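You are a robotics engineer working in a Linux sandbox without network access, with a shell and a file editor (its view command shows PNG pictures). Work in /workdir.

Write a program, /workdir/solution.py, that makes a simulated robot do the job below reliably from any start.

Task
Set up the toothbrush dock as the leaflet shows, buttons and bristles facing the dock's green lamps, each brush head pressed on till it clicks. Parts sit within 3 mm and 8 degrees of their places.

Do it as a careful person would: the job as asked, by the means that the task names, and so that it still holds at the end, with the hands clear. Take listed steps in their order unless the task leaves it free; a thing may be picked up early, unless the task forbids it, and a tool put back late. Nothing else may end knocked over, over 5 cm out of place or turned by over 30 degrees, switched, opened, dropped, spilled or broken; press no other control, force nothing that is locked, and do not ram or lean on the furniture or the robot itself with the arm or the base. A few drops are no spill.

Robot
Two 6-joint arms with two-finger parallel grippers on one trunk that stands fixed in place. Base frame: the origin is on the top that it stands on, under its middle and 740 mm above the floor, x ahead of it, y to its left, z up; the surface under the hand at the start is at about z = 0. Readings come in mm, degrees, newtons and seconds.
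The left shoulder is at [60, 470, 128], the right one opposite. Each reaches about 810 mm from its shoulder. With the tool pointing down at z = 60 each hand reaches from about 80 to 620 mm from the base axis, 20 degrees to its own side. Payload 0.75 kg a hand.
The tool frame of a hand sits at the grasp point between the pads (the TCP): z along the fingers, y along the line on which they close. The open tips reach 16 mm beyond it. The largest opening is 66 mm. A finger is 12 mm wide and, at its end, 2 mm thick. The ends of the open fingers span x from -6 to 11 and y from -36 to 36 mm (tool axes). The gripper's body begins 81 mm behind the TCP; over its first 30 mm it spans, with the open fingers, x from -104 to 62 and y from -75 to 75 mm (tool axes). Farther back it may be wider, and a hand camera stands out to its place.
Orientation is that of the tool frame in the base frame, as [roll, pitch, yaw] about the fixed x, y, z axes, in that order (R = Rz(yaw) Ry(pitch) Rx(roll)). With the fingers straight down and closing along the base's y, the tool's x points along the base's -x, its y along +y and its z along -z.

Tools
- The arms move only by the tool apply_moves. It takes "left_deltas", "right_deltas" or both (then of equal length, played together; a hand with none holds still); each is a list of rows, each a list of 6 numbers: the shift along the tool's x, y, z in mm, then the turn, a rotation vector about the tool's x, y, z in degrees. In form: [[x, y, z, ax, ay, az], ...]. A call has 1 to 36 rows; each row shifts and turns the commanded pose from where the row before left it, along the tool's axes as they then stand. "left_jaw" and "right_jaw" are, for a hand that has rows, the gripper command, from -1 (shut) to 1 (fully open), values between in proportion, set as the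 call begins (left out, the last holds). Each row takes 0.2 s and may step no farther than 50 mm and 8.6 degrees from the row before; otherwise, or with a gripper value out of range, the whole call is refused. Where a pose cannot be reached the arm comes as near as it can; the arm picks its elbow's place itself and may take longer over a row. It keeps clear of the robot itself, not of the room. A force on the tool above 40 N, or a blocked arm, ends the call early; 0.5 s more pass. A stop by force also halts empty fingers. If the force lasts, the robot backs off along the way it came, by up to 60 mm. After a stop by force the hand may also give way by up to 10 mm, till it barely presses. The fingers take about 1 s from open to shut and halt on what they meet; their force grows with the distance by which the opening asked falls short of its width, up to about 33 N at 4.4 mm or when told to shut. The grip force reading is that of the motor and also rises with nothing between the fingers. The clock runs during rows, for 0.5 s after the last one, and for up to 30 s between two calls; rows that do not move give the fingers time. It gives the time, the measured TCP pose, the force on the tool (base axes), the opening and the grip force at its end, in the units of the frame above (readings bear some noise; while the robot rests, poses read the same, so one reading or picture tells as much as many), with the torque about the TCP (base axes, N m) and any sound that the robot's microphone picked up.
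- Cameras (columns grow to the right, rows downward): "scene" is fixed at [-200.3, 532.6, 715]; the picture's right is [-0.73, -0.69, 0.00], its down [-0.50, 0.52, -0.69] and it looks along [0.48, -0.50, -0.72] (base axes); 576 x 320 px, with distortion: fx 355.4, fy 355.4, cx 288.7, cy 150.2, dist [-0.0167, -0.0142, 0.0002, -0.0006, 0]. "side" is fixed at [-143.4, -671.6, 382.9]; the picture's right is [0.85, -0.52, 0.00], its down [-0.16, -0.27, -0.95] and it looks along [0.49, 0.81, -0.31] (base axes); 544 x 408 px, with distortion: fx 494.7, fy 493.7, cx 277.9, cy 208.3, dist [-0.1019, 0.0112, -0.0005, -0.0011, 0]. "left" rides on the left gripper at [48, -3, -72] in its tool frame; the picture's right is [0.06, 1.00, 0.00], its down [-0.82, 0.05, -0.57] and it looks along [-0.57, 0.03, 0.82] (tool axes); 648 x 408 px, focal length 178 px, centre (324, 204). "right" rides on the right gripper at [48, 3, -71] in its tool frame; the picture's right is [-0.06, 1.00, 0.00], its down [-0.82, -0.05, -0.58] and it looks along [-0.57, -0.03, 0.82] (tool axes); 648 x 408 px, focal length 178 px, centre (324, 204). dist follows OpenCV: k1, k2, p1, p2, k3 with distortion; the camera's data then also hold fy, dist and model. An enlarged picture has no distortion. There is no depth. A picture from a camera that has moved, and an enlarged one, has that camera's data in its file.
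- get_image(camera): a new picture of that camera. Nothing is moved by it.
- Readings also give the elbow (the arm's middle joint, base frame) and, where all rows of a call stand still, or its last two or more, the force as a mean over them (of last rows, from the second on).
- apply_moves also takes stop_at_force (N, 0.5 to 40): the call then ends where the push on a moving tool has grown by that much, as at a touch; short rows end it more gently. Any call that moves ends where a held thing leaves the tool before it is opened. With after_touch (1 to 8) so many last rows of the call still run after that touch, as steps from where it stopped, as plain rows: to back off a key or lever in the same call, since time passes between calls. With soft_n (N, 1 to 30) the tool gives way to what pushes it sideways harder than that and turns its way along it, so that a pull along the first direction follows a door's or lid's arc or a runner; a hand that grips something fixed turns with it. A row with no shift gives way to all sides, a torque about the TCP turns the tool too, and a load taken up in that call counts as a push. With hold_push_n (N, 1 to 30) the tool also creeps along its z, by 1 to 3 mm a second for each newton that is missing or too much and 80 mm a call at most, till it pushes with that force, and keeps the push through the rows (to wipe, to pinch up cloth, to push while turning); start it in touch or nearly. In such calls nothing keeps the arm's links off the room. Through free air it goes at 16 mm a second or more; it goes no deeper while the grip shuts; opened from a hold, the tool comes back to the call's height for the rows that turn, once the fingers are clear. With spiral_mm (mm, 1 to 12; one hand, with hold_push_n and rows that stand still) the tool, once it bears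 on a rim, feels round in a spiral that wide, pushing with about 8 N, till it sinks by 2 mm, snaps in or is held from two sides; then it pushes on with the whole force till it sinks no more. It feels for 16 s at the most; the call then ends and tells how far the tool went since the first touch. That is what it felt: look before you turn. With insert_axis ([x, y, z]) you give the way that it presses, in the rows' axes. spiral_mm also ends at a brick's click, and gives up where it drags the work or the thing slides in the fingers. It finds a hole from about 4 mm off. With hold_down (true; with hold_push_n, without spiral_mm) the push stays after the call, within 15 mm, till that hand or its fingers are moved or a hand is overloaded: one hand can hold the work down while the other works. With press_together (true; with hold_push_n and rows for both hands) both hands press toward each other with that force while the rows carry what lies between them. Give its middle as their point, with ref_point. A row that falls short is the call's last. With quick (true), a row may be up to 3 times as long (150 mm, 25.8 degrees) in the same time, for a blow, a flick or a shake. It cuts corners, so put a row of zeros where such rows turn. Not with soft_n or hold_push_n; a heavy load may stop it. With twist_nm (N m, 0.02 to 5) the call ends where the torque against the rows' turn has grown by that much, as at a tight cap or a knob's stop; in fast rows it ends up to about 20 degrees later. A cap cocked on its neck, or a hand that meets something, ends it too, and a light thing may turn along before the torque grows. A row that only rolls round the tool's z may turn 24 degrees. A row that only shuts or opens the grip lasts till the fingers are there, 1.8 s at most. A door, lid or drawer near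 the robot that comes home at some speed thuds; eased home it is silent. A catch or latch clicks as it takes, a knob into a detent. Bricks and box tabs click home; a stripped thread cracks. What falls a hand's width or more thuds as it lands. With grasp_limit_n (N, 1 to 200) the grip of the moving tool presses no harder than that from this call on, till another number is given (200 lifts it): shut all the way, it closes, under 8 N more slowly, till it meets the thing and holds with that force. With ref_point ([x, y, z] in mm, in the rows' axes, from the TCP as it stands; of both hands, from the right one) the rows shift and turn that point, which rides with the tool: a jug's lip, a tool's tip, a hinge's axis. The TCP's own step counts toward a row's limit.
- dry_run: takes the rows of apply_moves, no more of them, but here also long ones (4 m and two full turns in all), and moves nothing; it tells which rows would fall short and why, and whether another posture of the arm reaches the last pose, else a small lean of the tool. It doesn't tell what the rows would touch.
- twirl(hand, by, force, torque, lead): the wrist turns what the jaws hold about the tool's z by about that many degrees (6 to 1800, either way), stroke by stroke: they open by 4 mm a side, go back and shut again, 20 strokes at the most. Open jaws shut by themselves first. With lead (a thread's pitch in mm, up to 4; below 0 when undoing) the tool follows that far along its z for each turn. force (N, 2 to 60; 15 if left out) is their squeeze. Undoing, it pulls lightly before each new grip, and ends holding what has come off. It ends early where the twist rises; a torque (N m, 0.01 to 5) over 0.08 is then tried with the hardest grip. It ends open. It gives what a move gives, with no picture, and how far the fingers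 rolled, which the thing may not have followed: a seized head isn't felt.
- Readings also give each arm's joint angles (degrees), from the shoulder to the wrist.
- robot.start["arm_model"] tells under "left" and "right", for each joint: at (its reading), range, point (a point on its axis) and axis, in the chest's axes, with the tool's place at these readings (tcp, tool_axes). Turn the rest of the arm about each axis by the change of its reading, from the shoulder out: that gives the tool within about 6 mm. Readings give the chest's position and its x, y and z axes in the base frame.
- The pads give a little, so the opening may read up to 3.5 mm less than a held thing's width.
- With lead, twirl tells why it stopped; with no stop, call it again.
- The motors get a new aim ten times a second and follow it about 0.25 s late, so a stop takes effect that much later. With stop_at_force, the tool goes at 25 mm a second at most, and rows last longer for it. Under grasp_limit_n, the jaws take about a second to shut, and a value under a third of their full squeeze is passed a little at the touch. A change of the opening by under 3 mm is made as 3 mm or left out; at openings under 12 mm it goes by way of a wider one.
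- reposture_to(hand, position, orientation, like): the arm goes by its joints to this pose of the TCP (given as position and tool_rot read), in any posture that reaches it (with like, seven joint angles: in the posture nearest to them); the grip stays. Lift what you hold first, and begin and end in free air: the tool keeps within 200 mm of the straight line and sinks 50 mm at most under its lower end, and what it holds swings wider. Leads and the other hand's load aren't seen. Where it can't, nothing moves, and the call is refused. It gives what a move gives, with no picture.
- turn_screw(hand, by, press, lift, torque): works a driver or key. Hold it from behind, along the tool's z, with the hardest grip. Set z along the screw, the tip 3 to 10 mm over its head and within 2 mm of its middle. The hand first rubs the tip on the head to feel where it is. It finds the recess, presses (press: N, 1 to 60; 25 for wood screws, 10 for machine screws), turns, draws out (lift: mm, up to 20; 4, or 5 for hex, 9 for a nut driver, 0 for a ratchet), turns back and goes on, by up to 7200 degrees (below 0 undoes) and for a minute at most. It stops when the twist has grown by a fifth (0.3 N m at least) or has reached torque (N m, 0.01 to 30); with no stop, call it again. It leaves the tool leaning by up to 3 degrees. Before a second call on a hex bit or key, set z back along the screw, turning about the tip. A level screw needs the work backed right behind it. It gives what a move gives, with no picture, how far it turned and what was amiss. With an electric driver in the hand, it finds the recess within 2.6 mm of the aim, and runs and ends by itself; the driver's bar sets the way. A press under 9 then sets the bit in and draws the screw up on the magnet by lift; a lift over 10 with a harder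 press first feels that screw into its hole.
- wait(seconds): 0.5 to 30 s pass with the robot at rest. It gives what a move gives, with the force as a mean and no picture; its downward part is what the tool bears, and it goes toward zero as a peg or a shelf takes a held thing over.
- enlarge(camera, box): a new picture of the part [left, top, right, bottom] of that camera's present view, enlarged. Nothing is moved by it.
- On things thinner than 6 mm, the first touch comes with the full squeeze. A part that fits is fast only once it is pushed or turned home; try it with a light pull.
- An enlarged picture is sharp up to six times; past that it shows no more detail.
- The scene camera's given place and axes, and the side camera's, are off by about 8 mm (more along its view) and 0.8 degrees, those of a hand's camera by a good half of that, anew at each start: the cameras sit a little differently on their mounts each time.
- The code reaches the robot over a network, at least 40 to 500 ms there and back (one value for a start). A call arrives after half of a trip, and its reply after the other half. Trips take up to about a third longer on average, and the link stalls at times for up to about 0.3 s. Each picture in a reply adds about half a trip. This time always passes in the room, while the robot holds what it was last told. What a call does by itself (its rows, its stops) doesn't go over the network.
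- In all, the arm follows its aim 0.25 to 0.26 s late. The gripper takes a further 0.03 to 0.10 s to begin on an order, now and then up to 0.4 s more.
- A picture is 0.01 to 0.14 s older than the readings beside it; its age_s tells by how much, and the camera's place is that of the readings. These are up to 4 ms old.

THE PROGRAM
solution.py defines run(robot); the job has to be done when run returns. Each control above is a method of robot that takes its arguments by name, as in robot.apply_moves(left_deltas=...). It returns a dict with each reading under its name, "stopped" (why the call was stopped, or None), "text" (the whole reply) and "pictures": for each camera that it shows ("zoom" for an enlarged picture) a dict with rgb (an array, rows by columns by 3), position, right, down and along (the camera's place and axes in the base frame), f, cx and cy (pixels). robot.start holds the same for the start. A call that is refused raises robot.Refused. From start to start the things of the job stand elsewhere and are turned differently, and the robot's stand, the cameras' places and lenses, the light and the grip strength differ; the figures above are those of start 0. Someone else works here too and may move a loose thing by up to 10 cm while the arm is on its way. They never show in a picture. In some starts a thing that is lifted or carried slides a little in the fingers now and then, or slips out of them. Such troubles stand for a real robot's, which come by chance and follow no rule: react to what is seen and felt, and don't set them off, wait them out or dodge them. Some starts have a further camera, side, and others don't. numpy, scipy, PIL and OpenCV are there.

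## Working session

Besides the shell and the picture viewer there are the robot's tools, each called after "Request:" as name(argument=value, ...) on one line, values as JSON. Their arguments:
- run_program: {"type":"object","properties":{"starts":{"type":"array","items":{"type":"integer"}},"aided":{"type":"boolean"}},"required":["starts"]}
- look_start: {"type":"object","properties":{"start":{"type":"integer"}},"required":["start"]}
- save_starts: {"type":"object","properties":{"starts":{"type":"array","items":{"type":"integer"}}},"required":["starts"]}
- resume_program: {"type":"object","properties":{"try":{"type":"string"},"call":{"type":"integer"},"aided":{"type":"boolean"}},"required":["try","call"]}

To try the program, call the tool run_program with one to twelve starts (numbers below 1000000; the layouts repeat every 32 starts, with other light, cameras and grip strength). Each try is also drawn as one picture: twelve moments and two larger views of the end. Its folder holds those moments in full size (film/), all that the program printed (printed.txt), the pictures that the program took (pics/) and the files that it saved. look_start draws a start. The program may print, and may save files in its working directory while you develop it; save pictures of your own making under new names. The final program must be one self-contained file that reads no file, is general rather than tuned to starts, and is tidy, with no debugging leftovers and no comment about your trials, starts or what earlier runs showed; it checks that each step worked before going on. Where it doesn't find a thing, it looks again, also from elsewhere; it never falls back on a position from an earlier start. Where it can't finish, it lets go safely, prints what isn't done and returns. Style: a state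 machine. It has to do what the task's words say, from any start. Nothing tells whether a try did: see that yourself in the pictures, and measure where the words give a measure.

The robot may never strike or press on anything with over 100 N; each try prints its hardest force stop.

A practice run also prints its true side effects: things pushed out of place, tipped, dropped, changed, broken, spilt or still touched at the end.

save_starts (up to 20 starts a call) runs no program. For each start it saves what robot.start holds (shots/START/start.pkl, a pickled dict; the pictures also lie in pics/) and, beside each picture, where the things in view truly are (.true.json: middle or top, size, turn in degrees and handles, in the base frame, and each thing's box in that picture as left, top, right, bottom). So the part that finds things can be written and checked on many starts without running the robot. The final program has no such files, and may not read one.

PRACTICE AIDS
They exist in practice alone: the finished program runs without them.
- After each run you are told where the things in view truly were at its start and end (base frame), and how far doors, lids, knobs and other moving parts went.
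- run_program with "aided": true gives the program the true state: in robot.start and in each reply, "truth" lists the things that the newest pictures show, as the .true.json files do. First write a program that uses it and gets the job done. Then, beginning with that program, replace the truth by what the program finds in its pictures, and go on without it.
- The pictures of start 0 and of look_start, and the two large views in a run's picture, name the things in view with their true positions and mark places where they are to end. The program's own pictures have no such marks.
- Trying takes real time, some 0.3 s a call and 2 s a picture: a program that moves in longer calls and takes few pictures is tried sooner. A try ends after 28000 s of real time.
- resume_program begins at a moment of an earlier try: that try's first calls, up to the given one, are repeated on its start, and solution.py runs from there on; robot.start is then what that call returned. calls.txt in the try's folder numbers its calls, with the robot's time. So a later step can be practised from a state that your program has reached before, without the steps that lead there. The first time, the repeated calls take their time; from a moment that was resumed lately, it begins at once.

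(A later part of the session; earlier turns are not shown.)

Request:
run_program(starts=[1044,1045,1046,1047,1048,1049,1050,1051,1052,1053,1054,1055])

```text
start 1044: the program ran to its end; ended at 996 s after 584 calls; force stops 0; side effects: none; picture: runs/062_start1044/film.png
truly, at the start (base frame, mm): toothbrush dock middle [365.0, 177.0, 21.0], turned -21.0 degrees; drip tray middle [222.0, 404.0, 8.0], turned -132.0 degrees; pink toothbrush handle middle [382.0, 354.0, 93.0], turned -96.0 degrees; yellow name ring middle [143.0, 9.0, 5.0], turned -139.0 degrees; black toothbrush handle middle [427.0, 476.0, 93.0], turned -132.0 degrees; green name ring middle [365.0, 27.0, 5.0], turned -90.0 degrees; teal toothbrush handle middle [404.0, 415.0, 93.0], turned -102.0 degrees; orange name ring middle [276.0, 30.0, 5.0], turned 11.0 degrees; brush head middle [474.0, -48.0, 50.0], turned -95.0 degrees; brush head middle [469.0, -102.0, 50.0], turned -95.0 degrees; brush head middle [464.0, -157.0, 50.0], turned -95.0 degrees; handle block middle [404.0, 415.0, 12.0], turned -110.0 degrees; peg board middle [471.0, -103.0, 14.0], turned -95.0 degrees
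truly, at the end (base frame, mm): toothbrush dock middle [365.0, 177.0, 21.0], turned -21.0 degrees; drip tray middle [368.0, 182.0, 32.0], turned 159.0 degrees; pink toothbrush handle middle [311.0, 203.0, 116.0], turned -19.0 degrees; yellow name ring middle [311.0, 203.0, 173.0], turned -162.0 degrees; black toothbrush handle middle [367.0, 182.0, 116.0], turned -19.0 degrees; green name ring middle [367.0, 182.0, 173.0], turned -73.0 degrees; teal toothbrush handle middle [423.0, 160.0, 116.0], turned -21.0 degrees; orange name ring middle [423.0, 161.0, 173.0], turned 26.0 degrees; brush head middle [423.0, 159.0, 215.0], turned -21.0 degrees; brush head middle [310.0, 201.0, 215.0], turned -24.0 degrees; brush head middle [367.0, 180.0, 215.0], turned -21.0 degrees; handle block middle [402.0, 416.0, 12.0], turned -110.0 degrees
The dock is set up.

start 1045: the program ran to its end; ended at 1085 s after 546 calls; force stops 0; side effects: none; picture: runs/062_start1045/film.png
truly, at the start (base frame, mm): toothbrush dock middle [292.0, 87.0, 21.0], turned -179.0 degrees; drip tray middle [73.0, 240.0, 8.0], turned -28.0 degrees; pink toothbrush handle middle [284.0, 279.0, 93.0], turned -110.0 degrees; yellow name ring middle [107.0, 8.0, 5.0], turned -6.0 degrees; black toothbrush handle middle [357.0, 387.0, 93.0], turned -146.0 degrees; green name ring middle [135.0, 70.0, 5.0], turned -31.0 degrees; teal toothbrush handle middle [321.0, 333.0, 93.0], turned -116.0 degrees; orange name ring middle [170.0, -95.0, 5.0], turned -150.0 degrees; brush head middle [334.0, -47.0, 50.0], turned -85.0 degrees; brush head middle [339.0, -101.0, 50.0], turned -85.0 degrees; brush head middle [343.0, -156.0, 50.0], turned -85.0 degrees; peg board middle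 [341.0, -101.0, 14.0], turned -85.0 degrees; handle block middle [321.0, 333.0, 12.0], turned -124.0 degrees; leaflet middle [514.0, 100.0, 133.0], turned -90.0 degrees
truly, at the end (base frame, mm): toothbrush dock middle [292.0, 87.0, 21.0], turned -179.0 degrees; drip tray middle [292.0, 83.0, 32.0], turned 1.0 degrees; pink toothbrush handle middle [352.0, 84.0, 116.0], turned -177.0 degrees; yellow name ring middle [352.0, 84.0, 173.0], turned 28.0 degrees; black toothbrush handle middle [293.0, 82.0, 116.0], turned -177.0 degrees; green name ring middle [292.0, 82.0, 173.0], turned 22.0 degrees; teal toothbrush handle middle [232.0, 81.0, 116.0], turned -178.0 degrees; orange name ring middle [232.0, 81.0, 173.0], turned 101.0 degrees; brush head middle [232.0, 83.0, 215.0], turned -177.0 degrees; brush head middle [352.0, 86.0, 215.0], turned -176.0 degrees; brush head middle [292.0, 84.0, 215.0], turned -179.0 degrees; handle block middle [319.0, 334.0, 12.0], turned -124.0 degrees
The dock is set up.

start 1046: the program ran to its end; ended at 932 s after 473 calls; force stops 0; side effects: none; picture: runs/062_start1046/film.png
truly, at the start (base frame, mm): toothbrush dock middle [125.0, 156.0, 21.0], turned -179.0 degrees; drip tray middle [276.0, 420.0, 8.0], turned -123.0 degrees; pink toothbrush handle middle [422.0, 147.0, 93.0], turned -63.0 degrees; yellow name ring middle [442.0, -100.0, 5.0], turned 170.0 degrees; black toothbrush handle middle [392.0, 273.0, 93.0], turned -99.0 degrees; green name ring middle [130.0, -5.0, 5.0], turned -154.0 degrees; teal toothbrush handle middle [407.0, 210.0, 93.0], turned -69.0 degrees; orange name ring middle [440.0, 11.0, 5.0], turned 99.0 degrees; brush head middle [298.0, -93.0, 50.0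], turned -113.0 degrees; brush head middle [277.0, -144.0, 50.0], turned -113.0 degrees; brush head middle [255.0, -194.0, 50.0], turned -113.0 degrees; peg board middle [278.0, -144.0, 14.0], turned -113.0 degrees; handle block middle [407.0, 210.0, 12.0], turned -77.0 degrees; leaflet middle [607.0, 88.0, 133.0], turned -96.0 degrees
truly, at the end (base frame, mm): toothbrush dock middle [125.0, 156.0, 21.0], turned -179.0 degrees; drip tray middle [126.0, 150.0, 32.0], turned -179.0 degrees; pink toothbrush handle middle [186.0, 152.0, 116.0], turned -179.0 degrees; yellow name ring middle [186.0, 152.0, 173.0], turned 32.0 degrees; black toothbrush handle middle [126.0, 151.0, 116.0], turned -178.0 degrees; green name ring middle [125.0, 151.0, 173.0], turned 177.0 degrees; teal toothbrush handle middle [66.0, 149.0, 116.0], turned -178.0 degrees; orange name ring middle [65.0, 149.0, 173.0], turned 30.0 degrees; brush head middle [66.0, 151.0, 215.0], turned -179.0 degrees; brush head middle [186.0, 154.0, 215.0], turned -179.0 degrees; brush head middle [126.0, 153.0, 215.0], turned -180.0 degrees; handle block middle [406.0, 211.0, 12.0], turned -77.0 degrees; peg board middle [278.0, -145.0, 14.0], turned -112.0 degrees
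The dock is set up.

start 1047: the program ran to its end; ended at 756 s after 502 calls; force stops 0; side effects: none; picture: runs/062_start1047/film.png
truly, at the start (base frame, mm): toothbrush dock middle [236.0, 1.0, 21.0], turned -58.0 degrees; drip tray middle [161.0, 226.0, 8.0], turned 96.0 degrees; pink toothbrush handle middle [444.0, -17.0, 93.0], turned -67.0 degrees; yellow name ring middle [58.0, -275.0, 5.0], turned -76.0 degrees; black toothbrush handle middle [424.0, 112.0, 93.0], turned -103.0 degrees; green name ring middle [292.0, -181.0, 5.0], turned -33.0 degrees; teal toothbrush handle middle [434.0, 48.0, 93.0], turned -73.0 degrees; orange name ring middle [458.0, -156.0, 5.0], turned 45.0 degrees; brush head middle [510.0, -254.0, 50.0], turned -103.0 degrees; brush head middle [497.0, -308.0, 50.0], turned -103.0 degrees; brush head middle [485.0, -361.0, 50.0], turned -103.0 degrees; handle block middle [434.0, 48.0, 12.0], turned -81.0 degrees; leaflet middle [621.0, 18.0, 133.0], turned -81.0 degrees; peg board middle [499.0, -308.0, 14.0], turned -103.0 degrees
truly, at the end (base frame, mm): toothbrush dock middle [236.0, 1.0, 21.0], turned -58.0 degrees; drip tray middle [241.0, 4.0, 32.0], turned -58.0 degrees; pink toothbrush handle middle [209.0, 55.0, 116.0], turned -58.0 degrees; yellow name ring middle [209.0, 55.0, 173.0], turned -134.0 degrees; black toothbrush handle middle [241.0, 4.0, 116.0], turned -57.0 degrees; green name ring middle [241.0, 4.0, 173.0], turned -78.0 degrees; teal toothbrush handle middle [272.0, -47.0, 116.0], turned -59.0 degrees; orange name ring middle [272.0, -47.0, 173.0], turned 77.0 degrees; brush head middle [239.0, 3.0, 215.0], turned -56.0 degrees; brush head middle [208.0, 54.0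, 215.0], turned -57.0 degrees; brush head middle [270.0, -48.0, 215.0], turned -57.0 degrees; peg board middle [498.0, -308.0, 14.0], turned -103.0 degrees
The dock is set up.

start 1048: the program ran to its end; ended at 778 s after 509 calls; force stops 0; side effects: none; picture: runs/062_start1048/film.png
truly, at the start (base frame, mm): toothbrush dock middle [299.0, 146.0, 21.0], turned -125.0 degrees; drip tray middle [245.0, 376.0, 8.0], turned -44.0 degrees; pink toothbrush handle middle [475.0, 303.0, 93.0], turned -62.0 degrees; yellow name ring middle [389.0, -64.0, 5.0], turned 141.0 degrees; black toothbrush handle middle [444.0, 429.0, 93.0], turned -98.0 degrees; green name ring middle [187.0, -256.0, 5.0], turned -73.0 degrees; teal toothbrush handle middle [459.0, 366.0, 93.0], turned -68.0 degrees; orange name ring middle [498.0, -271.0, 5.0], turned -154.0 degrees; brush head middle [279.0, -112.0, 50.0], turned -69.0 degrees; brush head middle [299.0, -163.0, 50.0], turned -69.0 degrees; brush head middle [319.0, -214.0, 50.0], turned -69.0 degrees; peg board middle [301.0, -162.0, 14.0], turned -69.0 degrees; handle block middle [459.0, 366.0, 12.0], turned -76.0 degrees; leaflet middle [655.0, 156.0, 133.0], turned -83.0 degrees
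truly, at the end (base frame, mm): toothbrush dock middle [299.0, 146.0, 21.0], turned -125.0 degrees; drip tray middle [303.0, 142.0, 32.0], turned -125.0 degrees; pink toothbrush handle middle [337.0, 191.0, 116.0], turned -125.0 degrees; yellow name ring middle [337.0, 191.0, 173.0], turned 28.0 degrees; black toothbrush handle middle [303.0, 143.0, 116.0], turned -125.0 degrees; green name ring middle [303.0, 143.0, 173.0], turned -69.0 degrees; teal toothbrush handle middle [268.0, 94.0, 116.0], turned -125.0 degrees; orange name ring middle [269.0, 95.0, 173.0], turned 161.0 degrees; brush head middle [267.0, 95.0, 215.0], turned -125.0 degrees; brush head middle [336.0, 193.0, 215.0], turned -124.0 degrees; brush head middle [301.0, 144.0, 215.0], turned -125.0 degrees; handle block middle [456.0, 366.0, 12.0], turned -76.0 degrees; peg board middle [301.0, -163.0, 14.0], turned -69.0 degrees
The dock is set up.

start 1049: the program ran to its end; ended at 799 s after 548 calls; force stops 0; side effects: none; picture: runs/062_start1049/film.png
truly, at the start (base frame, mm): toothbrush dock middle [166.0, 84.0, 21.0], turned 75.0 degrees; drip tray middle [-10.0, 246.0, 8.0], turned 109.0 degrees; pink toothbrush handle middle [340.0, 302.0, 93.0], turned -46.0 degrees; yellow name ring middle [71.0, -90.0, 5.0], turned -170.0 degrees; black toothbrush handle middle [276.0, 415.0, 93.0], turned -82.0 degrees; green name ring middle [409.0, -209.0, 5.0], turned -96.0 degrees; teal toothbrush handle middle [308.0, 358.0, 93.0], turned -52.0 degrees; orange name ring middle [295.0, -23.0, 5.0], turned 167.0 degrees; brush head middle [154.0, -102.0, 50.0], turned -72.0 degrees; brush head middle [171.0, -154.0, 50.0], turned -72.0 degrees; brush head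 middle [188.0, -207.0, 50.0], turned -72.0 degrees; handle block middle [308.0, 358.0, 12.0], turned -60.0 degrees; leaflet middle [550.0, 158.0, 133.0], turned -90.0 degrees; peg board middle [173.0, -154.0, 14.0], turned -72.0 degrees
truly, at the end (base frame, mm): toothbrush dock middle [166.0, 84.0, 21.0], turned 75.0 degrees; drip tray middle [162.0, 85.0, 32.0], turned -105.0 degrees; pink toothbrush handle middle [146.0, 27.0, 116.0], turned 74.0 degrees; yellow name ring middle [146.0, 27.0, 173.0], turned 174.0 degrees; black toothbrush handle middle [161.0, 84.0, 116.0], turned 75.0 degrees; green name ring middle [162.0, 85.0, 173.0], turned 139.0 degrees; teal toothbrush handle middle [178.0, 143.0, 116.0], turned 75.0 degrees; orange name ring middle [178.0, 144.0, 173.0], turned -157.0 degrees; brush head middle [148.0, 27.0, 215.0], turned 73.0 degrees; brush head middle [179.0, 143.0, 215.0], turned 75.0 degrees; brush head middle [163.0, 84.0, 215.0], turned 74.0 degrees; handle block middle [307.0, 359.0, 12.0], turned -60.0 degrees; peg board middle [171.0, -161.0, 14.0], turned -72.0 degrees
The dock is set up.

start 1050: the program ran to its end; ended at 853 s after 488 calls; force stops 0; side effects: none; picture: runs/062_start1050/film.png
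truly, at the start (base frame, mm): toothbrush dock middle [344.0, 154.0, 21.0], turned 138.0 degrees; drip tray middle [241.0, 369.0, 8.0], turned 120.0 degrees; pink toothbrush handle middle [454.0, 354.0, 93.0], turned -75.0 degrees; yellow name ring middle [136.0, -57.0, 5.0], turned -154.0 degrees; black toothbrush handle middle [451.0, 484.0, 93.0], turned -111.0 degrees; green name ring middle [197.0, -13.0, 5.0], turned -162.0 degrees; teal toothbrush handle middle [452.0, 419.0, 93.0], turned -81.0 degrees; orange name ring middle [170.0, 147.0, 5.0], turned -146.0 degrees; brush head middle [358.0, -77.0, 50.0], turned -128.0 degrees; brush head middle [325.0, -121.0, 50.0], turned -128.0 degrees; brush head middle [291.0, -164.0, 50.0], turned -128.0 degrees; handle block middle [452.0, 419.0, 12.0], turned -89.0 degrees; peg board middle [326.0, -122.0, 14.0], turned -128.0 degrees
truly, at the end (base frame, mm): toothbrush dock middle [344.0, 154.0, 21.0], turned 138.0 degrees; drip tray middle [341.0, 150.0, 32.0], turned -42.0 degrees; pink toothbrush handle middle [385.0, 111.0, 116.0], turned 137.0 degrees; yellow name ring middle [384.0, 111.0, 173.0], turned -135.0 degrees; black toothbrush handle middle [340.0, 151.0, 116.0], turned 139.0 degrees; green name ring middle [340.0, 151.0, 173.0], turned 158.0 degrees; teal toothbrush handle middle [296.0, 191.0, 116.0], turned 138.0 degrees; orange name ring middle [296.0, 191.0, 173.0], turned -137.0 degrees; brush head middle [297.0, 192.0, 215.0], turned 140.0 degrees; brush head middle [386.0, 112.0, 215.0], turned 137.0 degrees; brush head middle [341.0, 152.0, 215.0], turned 138.0 degrees; handle block middle [450.0, 419.0, 12.0], turned -89.0 degrees
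The dock is set up.

start 1051: the program ran to its end; ended at 677 s after 495 calls; force stops 0; side effects: none; picture: runs/062_start1051/film.png
truly, at the start (base frame, mm): toothbrush dock middle [237.0, 59.0, 21.0], turned -173.0 degrees; drip tray middle [154.0, 220.0, 8.0], turned -155.0 degrees; pink toothbrush handle middle [363.0, 348.0, 93.0], turned -79.0 degrees; yellow name ring middle [-28.0, -248.0, 5.0], turned 176.0 degrees; black toothbrush handle middle [371.0, 478.0, 93.0], turned -115.0 degrees; green name ring middle [217.0, -250.0, 5.0], turned 50.0 degrees; teal toothbrush handle middle [367.0, 413.0, 93.0], turned -85.0 degrees; orange name ring middle [263.0, -273.0, 5.0], turned 102.0 degrees; brush head middle [315.0, -76.0, 50.0], turned -96.0 degrees; brush head middle [309.0, -130.0, 50.0], turned -96.0 degrees; brush head middle [303.0, -185.0, 50.0], turned -96.0 degrees; handle block middle [367.0, 413.0, 12.0], turned -93.0 degrees; peg board middle [311.0, -130.0, 14.0], turned -96.0 degrees; leaflet middle [498.0, 39.0, 133.0], turned -82.0 degrees
truly, at the end (base frame, mm): toothbrush dock middle [237.0, 59.0, 21.0], turned -173.0 degrees; drip tray middle [239.0, 53.0, 32.0], turned -173.0 degrees; pink toothbrush handle middle [297.0, 61.0, 116.0], turned -174.0 degrees; yellow name ring middle [297.0, 61.0, 173.0], turned 143.0 degrees; black toothbrush handle middle [238.0, 53.0, 116.0], turned -172.0 degrees; green name ring middle [237.0, 53.0, 173.0], turned 176.0 degrees; teal toothbrush handle middle [178.0, 46.0, 116.0], turned -174.0 degrees; orange name ring middle [178.0, 46.0, 173.0], turned 78.0 degrees; brush head middle [178.0, 48.0, 215.0], turned -172.0 degrees; brush head middle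 [297.0, 63.0, 215.0], turned -172.0 degrees; brush head middle [237.0, 55.0, 215.0], turned -172.0 degrees; handle block middle [363.0, 413.0, 12.0], turned -93.0 degrees; peg board middle [308.0, -133.0, 14.0], turned -97.0 degrees
The dock is set up.

start 1052: the program ran to its end; ended at 808 s after 557 calls; force stops 0; side effects: none; picture: runs/062_start1052/film.png
truly, at the start (base frame, mm): toothbrush dock middle [272.0, 106.0, 21.0], turned 67.0 degrees; drip tray middle [296.0, 397.0, 8.0], turned 47.0 degrees; pink toothbrush handle middle [491.0, 178.0, 93.0], turned -66.0 degrees; yellow name ring middle [486.0, -82.0, 5.0], turned -111.0 degrees; black toothbrush handle middle [470.0, 306.0, 93.0], turned -102.0 degrees; green name ring middle [433.0, 109.0, 5.0], turned 173.0 degrees; teal toothbrush handle middle [481.0, 242.0, 93.0], turned -72.0 degrees; orange name ring middle [103.0, -61.0, 5.0], turned 123.0 degrees; brush head middle [298.0, -106.0, 50.0], turned -77.0 degrees; brush head middle [310.0, -160.0, 50.0], turned -77.0 degrees; brush head middle [323.0, -213.0, 50.0], turned -77.0 degrees; peg board middle [312.0, -159.0, 14.0], turned -77.0 degrees; handle block middle [481.0, 242.0, 12.0], turned -80.0 degrees; leaflet middle [660.0, 38.0, 133.0], turned -87.0 degrees
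truly, at the end (base frame, mm): toothbrush dock middle [272.0, 106.0, 21.0], turned 66.0 degrees; drip tray middle [267.0, 109.0, 32.0], turned 66.0 degrees; pink toothbrush handle middle [243.0, 53.0, 116.0], turned 68.0 degrees; yellow name ring middle [243.0, 53.0, 173.0], turned -132.0 degrees; black toothbrush handle middle [267.0, 109.0, 116.0], turned 66.0 degrees; green name ring middle [267.0, 109.0, 173.0], turned 160.0 degrees; teal toothbrush handle middle [292.0, 163.0, 116.0], turned 66.0 degrees; orange name ring middle [292.0, 163.0, 173.0], turned -9.0 degrees; brush head middle [245.0, 53.0, 215.0], turned 67.0 degrees; brush head middle [293.0, 163.0, 215.0], turned 66.0 degrees; brush head middle [269.0, 108.0, 215.0], turned 67.0 degrees; peg board middle [309.0, -165.0, 14.0], turned -77.0 degrees; handle block middle [480.0, 242.0, 12.0], turned -80.0 degrees
The dock is set up.

start 1053: the program ran to its end; ended at 806 s after 550 calls; force stops 0; side effects: none; picture: runs/062_start1053/film.png
truly, at the start (base frame, mm): toothbrush dock middle [342.0, 126.0, 21.0], turned -65.0 degrees; drip tray middle [152.0, 44.0, 8.0], turned 126.0 degrees; pink toothbrush handle middle [247.0, 364.0, 93.0], turned -104.0 degrees; yellow name ring middle [397.0, -150.0, 5.0], turned 53.0 degrees; black toothbrush handle middle [309.0, 479.0, 93.0], turned -140.0 degrees; green name ring middle [316.0, -36.0, 5.0], turned -114.0 degrees; teal toothbrush handle middle [278.0, 422.0, 93.0], turned -110.0 degrees; orange name ring middle [150.0, -179.0, 5.0], turned -131.0 degrees; brush head middle [267.0, -133.0, 50.0], turned -81.0 degrees; brush head middle [275.0, -188.0, 50.0], turned -81.0 degrees; brush head middle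 [284.0, -242.0, 50.0], turned -81.0 degrees; handle block middle [278.0, 422.0, 12.0], turned -118.0 degrees; peg board middle [277.0, -187.0, 14.0], turned -81.0 degrees; leaflet middle [559.0, 123.0, 133.0], turned -86.0 degrees
truly, at the end (base frame, mm): toothbrush dock middle [342.0, 126.0, 21.0], turned -65.0 degrees; drip tray middle [347.0, 129.0, 32.0], turned 115.0 degrees; pink toothbrush handle middle [321.0, 182.0, 116.0], turned -64.0 degrees; yellow name ring middle [321.0, 182.0, 173.0], turned 88.0 degrees; black toothbrush handle middle [346.0, 127.0, 116.0], turned -64.0 degrees; green name ring middle [346.0, 127.0, 173.0], turned -106.0 degrees; teal toothbrush handle middle [372.0, 74.0, 116.0], turned -65.0 degrees; orange name ring middle [372.0, 74.0, 173.0], turned 126.0 degrees; brush head middle [371.0, 73.0, 215.0], turned -65.0 degrees; brush head middle [319.0, 181.0, 215.0], turned -66.0 degrees; brush head middle [345.0, 126.0, 215.0], turned -63.0 degrees; handle block middle [276.0, 422.0, 12.0], turned -118.0 degrees; peg board middle [272.0, -191.0, 14.0], turned -83.0 degrees
The dock is set up.

start 1054: the program ran to its end; ended at 818 s after 537 calls; force stops 0; side effects: none; picture: runs/062_start1054/film.png
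truly, at the start (base frame, mm): toothbrush dock middle [180.0, 195.0, 21.0], turned -63.0 degrees; drip tray middle [225.0, 448.0, 8.0], turned 79.0 degrees; pink toothbrush handle middle [502.0, 272.0, 93.0], turned -65.0 degrees; yellow name ring middle [315.0, -86.0, 5.0], turned 97.0 degrees; black toothbrush handle middle [476.0, 399.0, 93.0], turned -101.0 degrees; green name ring middle [248.0, -25.0, 5.0], turned -117.0 degrees; teal toothbrush handle middle [489.0, 336.0, 93.0], turned -71.0 degrees; orange name ring middle [588.0, -155.0, 5.0], turned -179.0 degrees; brush head middle [476.0, -33.0, 50.0], turned -115.0 degrees; brush head middle [452.0, -83.0, 50.0], turned -115.0 degrees; brush head middle [429.0, -133.0, 50.0], turned -115.0 degrees; handle block middle [489.0, 336.0, 12.0], turned -79.0 degrees; leaflet middle [653.0, 132.0, 133.0], turned -91.0 degrees
truly, at the end (base frame, mm): toothbrush dock middle [180.0, 195.0, 21.0], turned -63.0 degrees; drip tray middle [186.0, 197.0, 32.0], turned 117.0 degrees; pink toothbrush handle middle [157.0, 251.0, 116.0], turned -63.0 degrees; yellow name ring middle [157.0, 251.0, 173.0], turned -47.0 degrees; black toothbrush handle middle [185.0, 198.0, 116.0], turned -62.0 degrees; green name ring middle [185.0, 198.0, 173.0], turned -119.0 degrees; teal toothbrush handle middle [213.0, 144.0, 116.0], turned -62.0 degrees; orange name ring middle [213.0, 145.0, 173.0], turned -88.0 degrees; brush head middle [211.0, 143.0, 215.0], turned -62.0 degrees; brush head middle [155.0, 250.0, 215.0], turned -63.0 degrees; brush head middle [183.0, 197.0, 215.0], turned -62.0 degrees; handle block middle [487.0, 335.0, 12.0], turned -78.0 degrees
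The dock is set up.

start 1055: the program ran to its end; ended at 850 s after 499 calls; force stops 0; side effects: none; picture: runs/062_start1055/film.png
truly, at the start (base frame, mm): toothbrush dock middle [342.0, 122.0, 21.0], turned 93.0 degrees; drip tray middle [183.0, 251.0, 8.0], turned 75.0 degrees; pink toothbrush handle middle [342.0, 294.0, 93.0], turned -103.0 degrees; yellow name ring middle [449.0, 140.0, 5.0], turned 163.0 degrees; black toothbrush handle middle [401.0, 410.0, 93.0], turned -139.0 degrees; green name ring middle [132.0, 130.0, 5.0], turned -18.0 degrees; teal toothbrush handle middle [371.0, 352.0, 93.0], turned -109.0 degrees; orange name ring middle [464.0, -161.0, 5.0], turned -124.0 degrees; brush head middle [269.0, -36.0, 50.0], turned -62.0 degrees; brush head middle [294.0, -84.0, 50.0], turned -62.0 degrees; brush head middle [320.0, -133.0, 50.0], turned -62.0 degrees; handle block middle [371.0, 352.0, 12.0], turned -117.0 degrees; peg board middle [296.0, -83.0, 14.0], turned -62.0 degrees
truly, at the end (base frame, mm): toothbrush dock middle [342.0, 122.0, 21.0], turned 93.0 degrees; drip tray middle [337.0, 121.0, 32.0], turned 93.0 degrees; pink toothbrush handle middle [340.0, 62.0, 116.0], turned 92.0 degrees; yellow name ring middle [340.0, 61.0, 173.0], turned 125.0 degrees; black toothbrush handle middle [337.0, 122.0, 116.0], turned 93.0 degrees; green name ring middle [337.0, 122.0, 173.0], turned 34.0 degrees; teal toothbrush handle middle [334.0, 182.0, 116.0], turned 92.0 degrees; orange name ring middle [334.0, 182.0, 173.0], turned -94.0 degrees; brush head middle [336.0, 182.0, 215.0], turned 90.0 degrees; brush head middle [342.0, 62.0, 215.0], turned 93.0 degrees; brush head middle [339.0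, 122.0, 215.0], turned 93.0 degrees; handle block middle [370.0, 353.0, 12.0], turned -117.0 degrees
The dock is set up.
```

Request:
run_program(starts=[1056,1057,1058,1059,1060,1061,1062,1063,1064,1065,1066,1067])

```text
start 1056: the program ran to its end; ended at 597 s after 418 calls; force stops 0; side effects: none; picture: runs/063_start1056/film.png
truly, at the start (base frame, mm): toothbrush dock middle [295.0, 64.0, 21.0], turned -103.0 degrees; drip tray middle [89.0, 240.0, 8.0], turned 147.0 degrees; pink toothbrush handle middle [293.0, 256.0, 93.0], turned -81.0 degrees; yellow name ring middle [64.0, -146.0, 5.0], turned 52.0 degrees; black toothbrush handle middle [305.0, 385.0, 93.0], turned -117.0 degrees; green name ring middle [212.0, -292.0, 5.0], turned 86.0 degrees; teal toothbrush handle middle [299.0, 321.0, 93.0], turned -87.0 degrees; orange name ring middle [105.0, -26.0, 5.0], turned -150.0 degrees; brush head middle [309.0, -103.0, 50.0], turned -120.0 degrees; brush head middle [282.0, -151.0, 50.0], turned -120.0 degrees; brush head middle [255.0, -199.0, 50.0], turned -120.0 degrees; handle block middle [299.0, 321.0, 12.0], turned -95.0 degrees; peg board middle [284.0, -152.0, 14.0], turned -120.0 degrees
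truly, at the end (base frame, mm): toothbrush dock middle [295.0, 64.0, 21.0], turned -103.0 degrees; drip tray middle [301.0, 62.0, 32.0], turned -103.0 degrees; pink toothbrush handle middle [314.0, 121.0, 116.0], turned -101.0 degrees; yellow name ring middle [314.0, 121.0, 173.0], turned -50.0 degrees; black toothbrush handle middle [300.0, 62.0, 116.0], turned -103.0 degrees; green name ring middle [301.0, 62.0, 173.0], turned 173.0 degrees; teal toothbrush handle middle [287.0, 4.0, 116.0], turned -104.0 degrees; orange name ring middle [286.0, 3.0, 173.0], turned 156.0 degrees; brush head middle [312.0, 122.0, 215.0], turned -101.0 degrees; brush head middle [285.0, 4.0, 215.0], turned -103.0 degrees; brush head middle [298.0, 63.0, 215.0], turned -103.0 degrees; handle block middle [297.0, 321.0, 12.0], turned -95.0 degrees; peg board middle [281.0, -154.0, 14.0], turned -120.0 degrees
The dock is set up.

start 1057: the program ran to its end; ended at 780 s after 535 calls; force stops 0; side effects: none; picture: runs/063_start1057/film.png
truly, at the start (base frame, mm): toothbrush dock middle [246.0, 70.0, 21.0], turned 93.0 degrees; drip tray middle [56.0, 225.0, 8.0], turned 126.0 degrees; pink toothbrush handle middle [371.0, 323.0, 93.0], turned -91.0 degrees; yellow name ring middle [61.0, 54.0, 5.0], turned -63.0 degrees; black toothbrush handle middle [406.0, 449.0, 93.0], turned -127.0 degrees; green name ring middle [223.0, -79.0, 5.0], turned -164.0 degrees; teal toothbrush handle middle [389.0, 386.0, 93.0], turned -97.0 degrees; orange name ring middle [272.0, -251.0, 5.0], turned -157.0 degrees; brush head middle [277.0, -78.0, 50.0], turned -90.0 degrees; brush head middle [278.0, -133.0, 50.0], turned -90.0 degrees; brush head middle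 [278.0, -188.0, 50.0], turned -90.0 degrees; handle block middle [389.0, 386.0, 12.0], turned -105.0 degrees; peg board middle [279.0, -133.0, 14.0], turned -90.0 degrees
truly, at the end (base frame, mm): toothbrush dock middle [246.0, 69.0, 21.0], turned 93.0 degrees; drip tray middle [241.0, 69.0, 32.0], turned 93.0 degrees; pink toothbrush handle middle [245.0, 9.0, 116.0], turned 93.0 degrees; yellow name ring middle [244.0, 9.0, 173.0], turned -8.0 degrees; black toothbrush handle middle [241.0, 69.0, 116.0], turned 94.0 degrees; green name ring middle [241.0, 69.0, 173.0], turned -149.0 degrees; teal toothbrush handle middle [238.0, 129.0, 116.0], turned 93.0 degrees; orange name ring middle [237.0, 129.0, 173.0], turned 168.0 degrees; brush head middle [247.0, 9.0, 215.0], turned 93.0 degrees; brush head middle [240.0, 129.0, 215.0], turned 93.0 degrees; brush head middle [243.0, 69.0, 215.0], turned 95.0 degrees; handle block middle [388.0, 386.0, 12.0], turned -105.0 degrees; peg board middle [279.0, -137.0, 14.0], turned -90.0 degrees
The dock is set up.

start 1058: the program ran to its end; ended at 729 s after 516 calls; force stops 0; side effects: none; picture: runs/063_start1058/film.png
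truly, at the start (base frame, mm): toothbrush dock middle [154.0, 142.0, 21.0], turned 177.0 degrees; drip tray middle [391.0, 349.0, 8.0], turned -89.0 degrees; pink toothbrush handle middle [171.0, 267.0, 93.0], turned -115.0 degrees; yellow name ring middle [212.0, 6.0, 5.0], turned -156.0 degrees; black toothbrush handle middle [253.0, 368.0, 93.0], turned -151.0 degrees; green name ring middle [115.0, -51.0, 5.0], turned 19.0 degrees; teal toothbrush handle middle [212.0, 318.0, 93.0], turned -121.0 degrees; orange name ring middle [116.0, 56.0, 5.0], turned -103.0 degrees; brush head middle [350.0, -147.0, 50.0], turned -130.0 degrees; brush head middle [315.0, -189.0, 50.0], turned -130.0 degrees; brush head middle [279.0, -232.0, 50.0], turned -130.0 degrees; peg board middle [316.0, -191.0, 14.0], turned -130.0 degrees; handle block middle [212.0, 318.0, 12.0], turned -129.0 degrees
truly, at the end (base frame, mm): toothbrush dock middle [154.0, 142.0, 21.0], turned 177.0 degrees; drip tray middle [153.0, 137.0, 32.0], turned -3.0 degrees; pink toothbrush handle middle [214.0, 134.0, 116.0], turned 177.0 degrees; yellow name ring middle [213.0, 134.0, 173.0], turned -157.0 degrees; black toothbrush handle middle [154.0, 138.0, 116.0], turned 178.0 degrees; green name ring middle [154.0, 138.0, 173.0], turned -23.0 degrees; teal toothbrush handle middle [94.0, 141.0, 116.0], turned 177.0 degrees; orange name ring middle [94.0, 141.0, 173.0], turned -66.0 degrees; brush head middle [154.0, 140.0, 215.0], turned 178.0 degrees; brush head middle [94.0, 143.0, 215.0], turned 176.0 degrees; brush head middle [214.0, 136.0, 215.0], turned 177.0 degrees; handle block middle [210.0, 319.0, 12.0], turned -129.0 degrees; peg board middle [313.0, -194.0, 14.0], turned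 -130.0 degrees
The dock is set up.

start 1059: the program ran to its end; ended at 686 s after 390 calls; force stops 0; side effects: none; picture: runs/063_start1059/film.png
truly, at the start (base frame, mm): toothbrush dock middle [181.0, 71.0, 21.0], turned 14.0 degrees; drip tray middle [11.0, 271.0, 8.0], turned -168.0 degrees; pink toothbrush handle middle [208.0, 278.0, 93.0], turned -97.0 degrees; yellow name ring middle [-144.0, -42.0, 5.0], turned 60.0 degrees; black toothbrush handle middle [254.0, 400.0, 93.0], turned -133.0 degrees; green name ring middle [-80.0, 76.0, 5.0], turned 158.0 degrees; teal toothbrush handle middle [231.0, 339.0, 93.0], turned -103.0 degrees; orange name ring middle [1.0, -159.0, 5.0], turned 128.0 degrees; brush head middle [193.0, -136.0, 50.0], turned -90.0 degrees; brush head middle [193.0, -191.0, 50.0], turned -90.0 degrees; brush head middle [193.0, -246.0, 50.0], turned -90.0 degrees; handle block middle [231.0, 339.0, 12.0], turned -111.0 degrees; peg board middle [195.0, -191.0, 14.0], turned -90.0 degrees; leaflet middle [414.0, 57.0, 133.0], turned -90.0 degrees
truly, at the end (base frame, mm): toothbrush dock middle [181.0, 71.0, 21.0], turned 14.0 degrees; drip tray middle [180.0, 75.0, 32.0], turned -166.0 degrees; pink toothbrush handle middle [122.0, 61.0, 116.0], turned 13.0 degrees; yellow name ring middle [-144.0, -42.0, 5.0], turned 60.0 degrees; black toothbrush handle middle [180.0, 76.0, 116.0], turned 14.0 degrees; green name ring middle [-80.0, 76.0, 5.0], turned 158.0 degrees; teal toothbrush handle middle [239.0, 91.0, 116.0], turned 15.0 degrees; orange name ring middle [-90.0, -143.0, 5.0], turned 133.0 degrees; brush head middle [193.0, -136.0, 50.0], turned -90.0 degrees; brush head middle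 [193.0, -191.0, 50.0], turned -90.0 degrees; brush head middle [193.0, -246.0, 50.0], turned -90.0 degrees; handle block middle [230.0, 340.0, 12.0], turned -111.0 degrees; peg board middle [195.0, -191.0, 14.0], turned -90.0 degrees
Not in place: green ring, yellow ring, orange ring, brush head 1, brush head 2, brush head 3

start 1060: the program ran to its end; ended at 763 s after 543 calls; force stops 0; side effects: none; picture: runs/063_start1060/film.png
truly, at the start (base frame, mm): toothbrush dock middle [324.0, 74.0, 21.0], turned 155.0 degrees; drip tray middle [100.0, 141.0, 8.0], turned -46.0 degrees; pink toothbrush handle middle [237.0, 296.0, 93.0], turned -97.0 degrees; yellow name ring middle [160.0, -152.0, 5.0], turned -171.0 degrees; black toothbrush handle middle [283.0, 418.0, 93.0], turned -133.0 degrees; green name ring middle [208.0, -225.0, 5.0], turned 75.0 degrees; teal toothbrush handle middle [260.0, 357.0, 93.0], turned -103.0 degrees; orange name ring middle [195.0, -38.0, 5.0], turned 86.0 degrees; brush head middle [339.0, -143.0, 50.0], turned -119.0 degrees; brush head middle [312.0, -191.0, 50.0], turned -119.0 degrees; brush head middle [285.0, -239.0, 50.0], turned -119.0 degrees; peg board middle [314.0, -192.0, 14.0], turned -119.0 degrees; leaflet middle [560.0, 96.0, 133.0], turned -91.0 degrees; handle block middle [260.0, 357.0, 12.0], turned -111.0 degrees
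truly, at the end (base frame, mm): toothbrush dock middle [324.0, 74.0, 21.0], turned 155.0 degrees; drip tray middle [322.0, 69.0, 32.0], turned 155.0 degrees; pink toothbrush handle middle [377.0, 44.0, 116.0], turned 156.0 degrees; yellow name ring middle [377.0, 44.0, 173.0], turned 34.0 degrees; black toothbrush handle middle [322.0, 69.0, 116.0], turned 157.0 degrees; green name ring middle [322.0, 69.0, 173.0], turned -138.0 degrees; teal toothbrush handle middle [268.0, 95.0, 116.0], turned 156.0 degrees; orange name ring middle [268.0, 95.0, 173.0], turned 43.0 degrees; brush head middle [377.0, 46.0, 215.0], turned 154.0 degrees; brush head middle [323.0, 71.0, 215.0], turned 158.0 degrees; brush head middle [269.0, 97.0, 215.0], turned 156.0 degrees; handle block middle [257.0, 359.0, 12.0], turned -111.0 degrees; peg board middle [309.0, -195.0, 14.0], turned -119.0 degrees
The dock is set up.

start 1061: the program ran to its end; ended at 766 s after 493 calls; force stops 0; side effects: none; picture: runs/063_start1061/film.png
truly, at the start (base frame, mm): toothbrush dock middle [269.0, 96.0, 21.0], turned 66.0 degrees; drip tray middle [210.0, 330.0, 8.0], turned 138.0 degrees; pink toothbrush handle middle [465.0, 313.0, 93.0], turned -79.0 degrees; yellow name ring middle [293.0, -273.0, 5.0], turned -176.0 degrees; black toothbrush handle middle [472.0, 442.0, 93.0], turned -115.0 degrees; green name ring middle [442.0, -247.0, 5.0], turned -142.0 degrees; teal toothbrush handle middle [468.0, 377.0, 93.0], turned -85.0 degrees; orange name ring middle [366.0, -46.0, 5.0], turned -106.0 degrees; brush head middle [429.0, -27.0, 50.0], turned -83.0 degrees; brush head middle [435.0, -81.0, 50.0], turned -83.0 degrees; brush head middle [442.0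, -136.0, 50.0], turned -83.0 degrees; handle block middle [468.0, 377.0, 12.0], turned -93.0 degrees
truly, at the end (base frame, mm): toothbrush dock middle [269.0, 96.0, 21.0], turned 66.0 degrees; drip tray middle [264.0, 98.0, 32.0], turned 66.0 degrees; pink toothbrush handle middle [240.0, 43.0, 116.0], turned 65.0 degrees; yellow name ring middle [240.0, 42.0, 173.0], turned 149.0 degrees; black toothbrush handle middle [264.0, 98.0, 116.0], turned 66.0 degrees; green name ring middle [264.0, 98.0, 173.0], turned 136.0 degrees; teal toothbrush handle middle [289.0, 153.0, 116.0], turned 67.0 degrees; orange name ring middle [288.0, 152.0, 173.0], turned -100.0 degrees; brush head middle [291.0, 152.0, 215.0], turned 66.0 degrees; brush head middle [242.0, 42.0, 215.0], turned 64.0 degrees; brush head middle [266.0, 97.0, 215.0], turned 68.0 degrees; handle block middle [466.0, 378.0, 12.0], turned -93.0 degrees
The dock is set up.

start 1062: the program ran to its end; ended at 775 s after 522 calls; force stops 0; side effects: none; picture: runs/063_start1062/film.png
truly, at the start (base frame, mm): toothbrush dock middle [256.0, 4.0, 21.0], turned 16.0 degrees; drip tray middle [249.0, 272.0, 8.0], turned -95.0 degrees; pink toothbrush handle middle [512.0, 92.0, 93.0], turned -65.0 degrees; yellow name ring middle [159.0, -168.0, 5.0], turned -117.0 degrees; black toothbrush handle middle [487.0, 220.0, 93.0], turned -101.0 degrees; green name ring middle [178.0, -230.0, 5.0], turned 160.0 degrees; teal toothbrush handle middle [500.0, 156.0, 93.0], turned -71.0 degrees; orange name ring middle [283.0, -123.0, 5.0], turned 34.0 degrees; brush head middle [433.0, -105.0, 50.0], turned -59.0 degrees; brush head middle [461.0, -152.0, 50.0], turned -59.0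 degrees; brush head middle [489.0, -199.0, 50.0], turned -59.0 degrees; peg board middle [463.0, -151.0, 14.0], turned -59.0 degrees; handle block middle [500.0, 156.0, 12.0], turned -79.0 degrees; leaflet middle [675.0, 14.0, 133.0], turned -92.0 degrees
truly, at the end (base frame, mm): toothbrush dock middle [256.0, 4.0, 21.0], turned 16.0 degrees; drip tray middle [255.0, 9.0, 32.0], turned -164.0 degrees; pink toothbrush handle middle [197.0, -8.0, 116.0], turned 17.0 degrees; yellow name ring middle [196.0, -8.0, 173.0], turned -120.0 degrees; black toothbrush handle middle [255.0, 8.0, 116.0], turned 17.0 degrees; green name ring middle [255.0, 8.0, 173.0], turned 36.0 degrees; teal toothbrush handle middle [313.0, 24.0, 116.0], turned 16.0 degrees; orange name ring middle [313.0, 25.0, 173.0], turned -41.0 degrees; brush head middle [255.0, 6.0, 215.0], turned 15.0 degrees; brush head middle [197.0, -10.0, 215.0], turned 17.0 degrees; brush head middle [313.0, 22.0, 215.0], turned 14.0 degrees
The dock is set up.

start 1063: the program ran to its end; ended at 901 s after 513 calls; force stops 0; side effects: none; picture: runs/063_start1063/film.png
truly, at the start (base frame, mm): toothbrush dock middle [389.0, 145.0, 21.0], turned 44.0 degrees; drip tray middle [157.0, 138.0, 8.0], turned 138.0 degrees; pink toothbrush handle middle [405.0, 358.0, 93.0], turned -65.0 degrees; yellow name ring middle [300.0, 14.0, 5.0], turned 113.0 degrees; black toothbrush handle middle [381.0, 485.0, 93.0], turned -101.0 degrees; green name ring middle [414.0, -297.0, 5.0], turned 58.0 degrees; teal toothbrush handle middle [393.0, 421.0, 93.0], turned -71.0 degrees; orange name ring middle [490.0, -231.0, 5.0], turned -38.0 degrees; brush head middle [330.0, -83.0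, 50.0], turned -85.0 degrees; brush head middle [335.0, -137.0, 50.0], turned -85.0 degrees; brush head middle [339.0, -192.0, 50.0], turned -85.0 degrees; handle block middle [393.0, 421.0, 12.0], turned -79.0 degrees; peg board middle [337.0, -137.0, 14.0], turned -85.0 degrees; leaflet middle [640.0, 200.0, 133.0], turned -88.0 degrees
truly, at the end (base frame, mm): toothbrush dock middle [389.0, 145.0, 21.0], turned 44.0 degrees; drip tray middle [386.0, 148.0, 32.0], turned -136.0 degrees; pink toothbrush handle middle [341.0, 107.0, 116.0], turned 43.0 degrees; yellow name ring middle [342.0, 107.0, 173.0], turned 126.0 degrees; black toothbrush handle middle [386.0, 149.0, 116.0], turned 45.0 degrees; green name ring middle [386.0, 149.0, 173.0], turned 114.0 degrees; teal toothbrush handle middle [428.0, 191.0, 116.0], turned 44.0 degrees; orange name ring middle [428.0, 191.0, 173.0], turned 40.0 degrees; brush head middle [429.0, 189.0, 215.0], turned 43.0 degrees; brush head middle [343.0, 106.0, 215.0], turned 43.0 degrees; brush head middle [387.0, 147.0, 215.0], turned 42.0 degrees; handle block middle [392.0, 421.0, 12.0], turned -79.0 degrees
The dock is set up.

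start 1064: the program ran to its end; ended at 677 s after 481 calls; force stops 0; side effects: none; picture: runs/063_start1064/film.png
truly, at the start (base frame, mm): toothbrush dock middle [234.0, 188.0, 21.0], turned -154.0 degrees; drip tray middle [198.0, 412.0, 8.0], turned 75.0 degrees; pink toothbrush handle middle [356.0, 360.0, 93.0], turned -85.0 degrees; yellow name ring middle [417.0, -68.0, 5.0], turned 10.0 degrees; black toothbrush handle middle [376.0, 488.0, 93.0], turned -121.0 degrees; green name ring middle [154.0, -14.0, 5.0], turned -56.0 degrees; teal toothbrush handle middle [366.0, 424.0, 93.0], turned -91.0 degrees; orange name ring middle [363.0, 58.0, 5.0], turned 23.0 degrees; brush head middle [296.0, -119.0, 50.0], turned -82.0 degrees; brush head middle [304.0, -174.0, 50.0], turned -82.0 degrees; brush head middle [312.0, -228.0, 50.0], turned -82.0 degrees; peg board middle [306.0, -173.0, 14.0], turned -82.0 degrees; handle block middle [366.0, 424.0, 12.0], turned -99.0 degrees; leaflet middle [560.0, 135.0, 133.0], turned -88.0 degrees
truly, at the end (base frame, mm): toothbrush dock middle [234.0, 188.0, 21.0], turned -154.0 degrees; drip tray middle [238.0, 184.0, 32.0], turned -154.0 degrees; pink toothbrush handle middle [291.0, 210.0, 116.0], turned -154.0 degrees; yellow name ring middle [291.0, 210.0, 173.0], turned -125.0 degrees; black toothbrush handle middle [237.0, 184.0, 116.0], turned -153.0 degrees; green name ring middle [237.0, 183.0, 173.0], turned -89.0 degrees; teal toothbrush handle middle [183.0, 158.0, 116.0], turned -154.0 degrees; orange name ring middle [183.0, 158.0, 173.0], turned 8.0 degrees; brush head middle [182.0, 159.0, 215.0], turned -153.0 degrees; brush head middle [290.0, 212.0,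 215.0], turned -154.0 degrees; brush head middle [236.0, 185.0, 215.0], turned -154.0 degrees; handle block middle [364.0, 424.0, 12.0], turned -100.0 degrees; peg board middle [304.0, -173.0, 14.0], turned -83.0 degrees
The dock is set up.

start 1065: the program ran to its end; ended at 1037 s after 694 calls; force stops 0; side effects: none; picture: runs/063_start1065/film.png
truly, at the start (base frame, mm): toothbrush dock middle [280.0, 88.0, 21.0], turned -163.0 degrees; drip tray middle [191.0, 251.0, 8.0], turned -20.0 degrees; pink toothbrush handle middle [192.0, 402.0, 93.0], turned -107.0 degrees; yellow name ring middle [389.0, -245.0, 5.0], turned -45.0 degrees; black toothbrush handle middle [259.0, 514.0, 93.0], turned -143.0 degrees; green name ring middle [234.0, -224.0, 5.0], turned 119.0 degrees; teal toothbrush handle middle [226.0, 457.0, 93.0], turned -114.0 degrees; orange name ring middle [449.0, 29.0, 5.0], turned -147.0 degrees; brush head middle [401.0, -55.0, 50.0], turned -93.0 degrees; brush head middle [398.0, -110.0, 50.0], turned -93.0 degrees; brush head middle [395.0, -165.0, 50.0], turned -93.0 degrees; handle block middle [225.0, 458.0, 12.0], turned -121.0 degrees; leaflet middle [599.0, 264.0, 133.0], turned -93.0 degrees; peg board middle [400.0, -110.0, 14.0], turned -93.0 degrees
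truly, at the end (base frame, mm): toothbrush dock middle [280.0, 88.0, 21.0], turned -163.0 degrees; drip tray middle [282.0, 82.0, 32.0], turned 17.0 degrees; pink toothbrush handle middle [338.0, 100.0, 116.0], turned -163.0 degrees; yellow name ring middle [338.0, 101.0, 173.0], turned 25.0 degrees; black toothbrush handle middle [281.0, 83.0, 116.0], turned -163.0 degrees; green name ring middle [281.0, 83.0, 173.0], turned -153.0 degrees; teal toothbrush handle middle [224.0, 65.0, 116.0], turned -163.0 degrees; orange name ring middle [224.0, 65.0, 173.0], turned 107.0 degrees; brush head middle [223.0, 67.0, 215.0], turned -163.0 degrees; brush head middle [338.0, 102.0, 215.0], turned -164.0 degrees; brush head middle [281.0, 85.0, 215.0], turned -162.0 degrees; handle block middle [224.0, 457.0, 12.0], turned -121.0 degrees
The dock is set up.

start 1066: the program ran to its end; ended at 973 s after 551 calls; force stops 0; side effects: none; picture: runs/063_start1066/film.png
truly, at the start (base frame, mm): toothbrush dock middle [127.0, -212.0, 21.0], turned -83.0 degrees; drip tray middle [358.0, 85.0, 8.0], turned -121.0 degrees; pink toothbrush handle middle [411.0, 252.0, 93.0], turned -88.0 degrees; yellow name ring middle [217.0, -175.0, 5.0], turned -28.0 degrees; black toothbrush handle middle [439.0, 379.0, 93.0], turned -124.0 degrees; green name ring middle [216.0, -244.0, 5.0], turned -14.0 degrees; teal toothbrush handle middle [425.0, 316.0, 93.0], turned -94.0 degrees; orange name ring middle [296.0, -163.0, 5.0], turned 91.0 degrees; brush head middle [386.0, -68.0, 50.0], turned -87.0 degrees; brush head middle [389.0, -123.0, 50.0], turned -87.0 degrees; brush head middle [391.0, -178.0, 50.0], turned -87.0 degrees; handle block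 middle [425.0, 316.0, 12.0], turned -102.0 degrees; peg board middle [391.0, -123.0, 14.0], turned -87.0 degrees; leaflet middle [593.0, -34.0, 133.0], turned -93.0 degrees
truly, at the end (base frame, mm): toothbrush dock middle [127.0, -212.0, 21.0], turned -83.0 degrees; drip tray middle [132.0, -210.0, 32.0], turned -82.0 degrees; pink toothbrush handle middle [125.0, -152.0, 116.0], turned -84.0 degrees; yellow name ring middle [125.0, -152.0, 173.0], turned 17.0 degrees; black toothbrush handle middle [132.0, -211.0, 116.0], turned -83.0 degrees; green name ring middle [132.0, -211.0, 173.0], turned -47.0 degrees; teal toothbrush handle middle [140.0, -271.0, 116.0], turned -83.0 degrees; orange name ring middle [140.0, -271.0, 173.0], turned 109.0 degrees; brush head middle [138.0, -271.0, 215.0], turned -85.0 degrees; brush head middle [123.0, -152.0, 215.0], turned -84.0 degrees; brush head middle [130.0, -211.0, 215.0], turned -84.0 degrees; handle block middle [424.0, 316.0, 12.0], turned -103.0 degrees
The dock is set up.

start 1067: the program ran to its end; ended at 954 s after 597 calls; force stops 0; side effects: none; picture: runs/063_start1067/film.png
truly, at the start (base frame, mm): toothbrush dock middle [354.0, 120.0, 21.0], turned 102.0 degrees; drip tray middle [226.0, 398.0, 8.0], turned -158.0 degrees; pink toothbrush handle middle [420.0, 346.0, 93.0], turned -90.0 degrees; yellow name ring middle [242.0, 46.0, 5.0], turned -36.0 degrees; black toothbrush handle middle [453.0, 472.0, 93.0], turned -126.0 degrees; green name ring middle [407.0, -261.0, 5.0], turned -85.0 degrees; teal toothbrush handle middle [437.0, 409.0, 93.0], turned -96.0 degrees; orange name ring middle [230.0, -96.0, 5.0], turned 0.0 degrees; brush head middle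 [373.0, -51.0, 50.0], turned -107.0 degrees; brush head middle [356.0, -103.0, 50.0], turned -107.0 degrees; brush head middle [340.0, -156.0, 50.0], turned -107.0 degrees; peg board middle [358.0, -104.0, 14.0], turned -107.0 degrees; handle block middle [437.0, 409.0, 12.0], turned -104.0 degrees; leaflet middle [591.0, 57.0, 133.0], turned -82.0 degrees
truly, at the end (base frame, mm): toothbrush dock middle [354.0, 120.0, 21.0], turned 102.0 degrees; drip tray middle [350.0, 119.0, 32.0], turned -78.0 degrees; pink toothbrush handle middle [361.0, 60.0, 116.0], turned 101.0 degrees; yellow name ring middle [361.0, 61.0, 173.0], turned -155.0 degrees; black toothbrush handle middle [349.0, 119.0, 116.0], turned 103.0 degrees; green name ring middle [349.0, 119.0, 173.0], turned -71.0 degrees; teal toothbrush handle middle [337.0, 178.0, 116.0], turned 104.0 degrees; orange name ring middle [337.0, 178.0, 173.0], turned -77.0 degrees; brush head middle [339.0, 179.0, 215.0], turned 101.0 degrees; brush head middle [363.0, 61.0, 215.0], turned 100.0 degrees; brush head middle [351.0, 120.0, 215.0], turned 103.0 degrees; handle block middle [434.0, 410.0, 12.0], turned -104.0 degrees
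The dock is set up.
```

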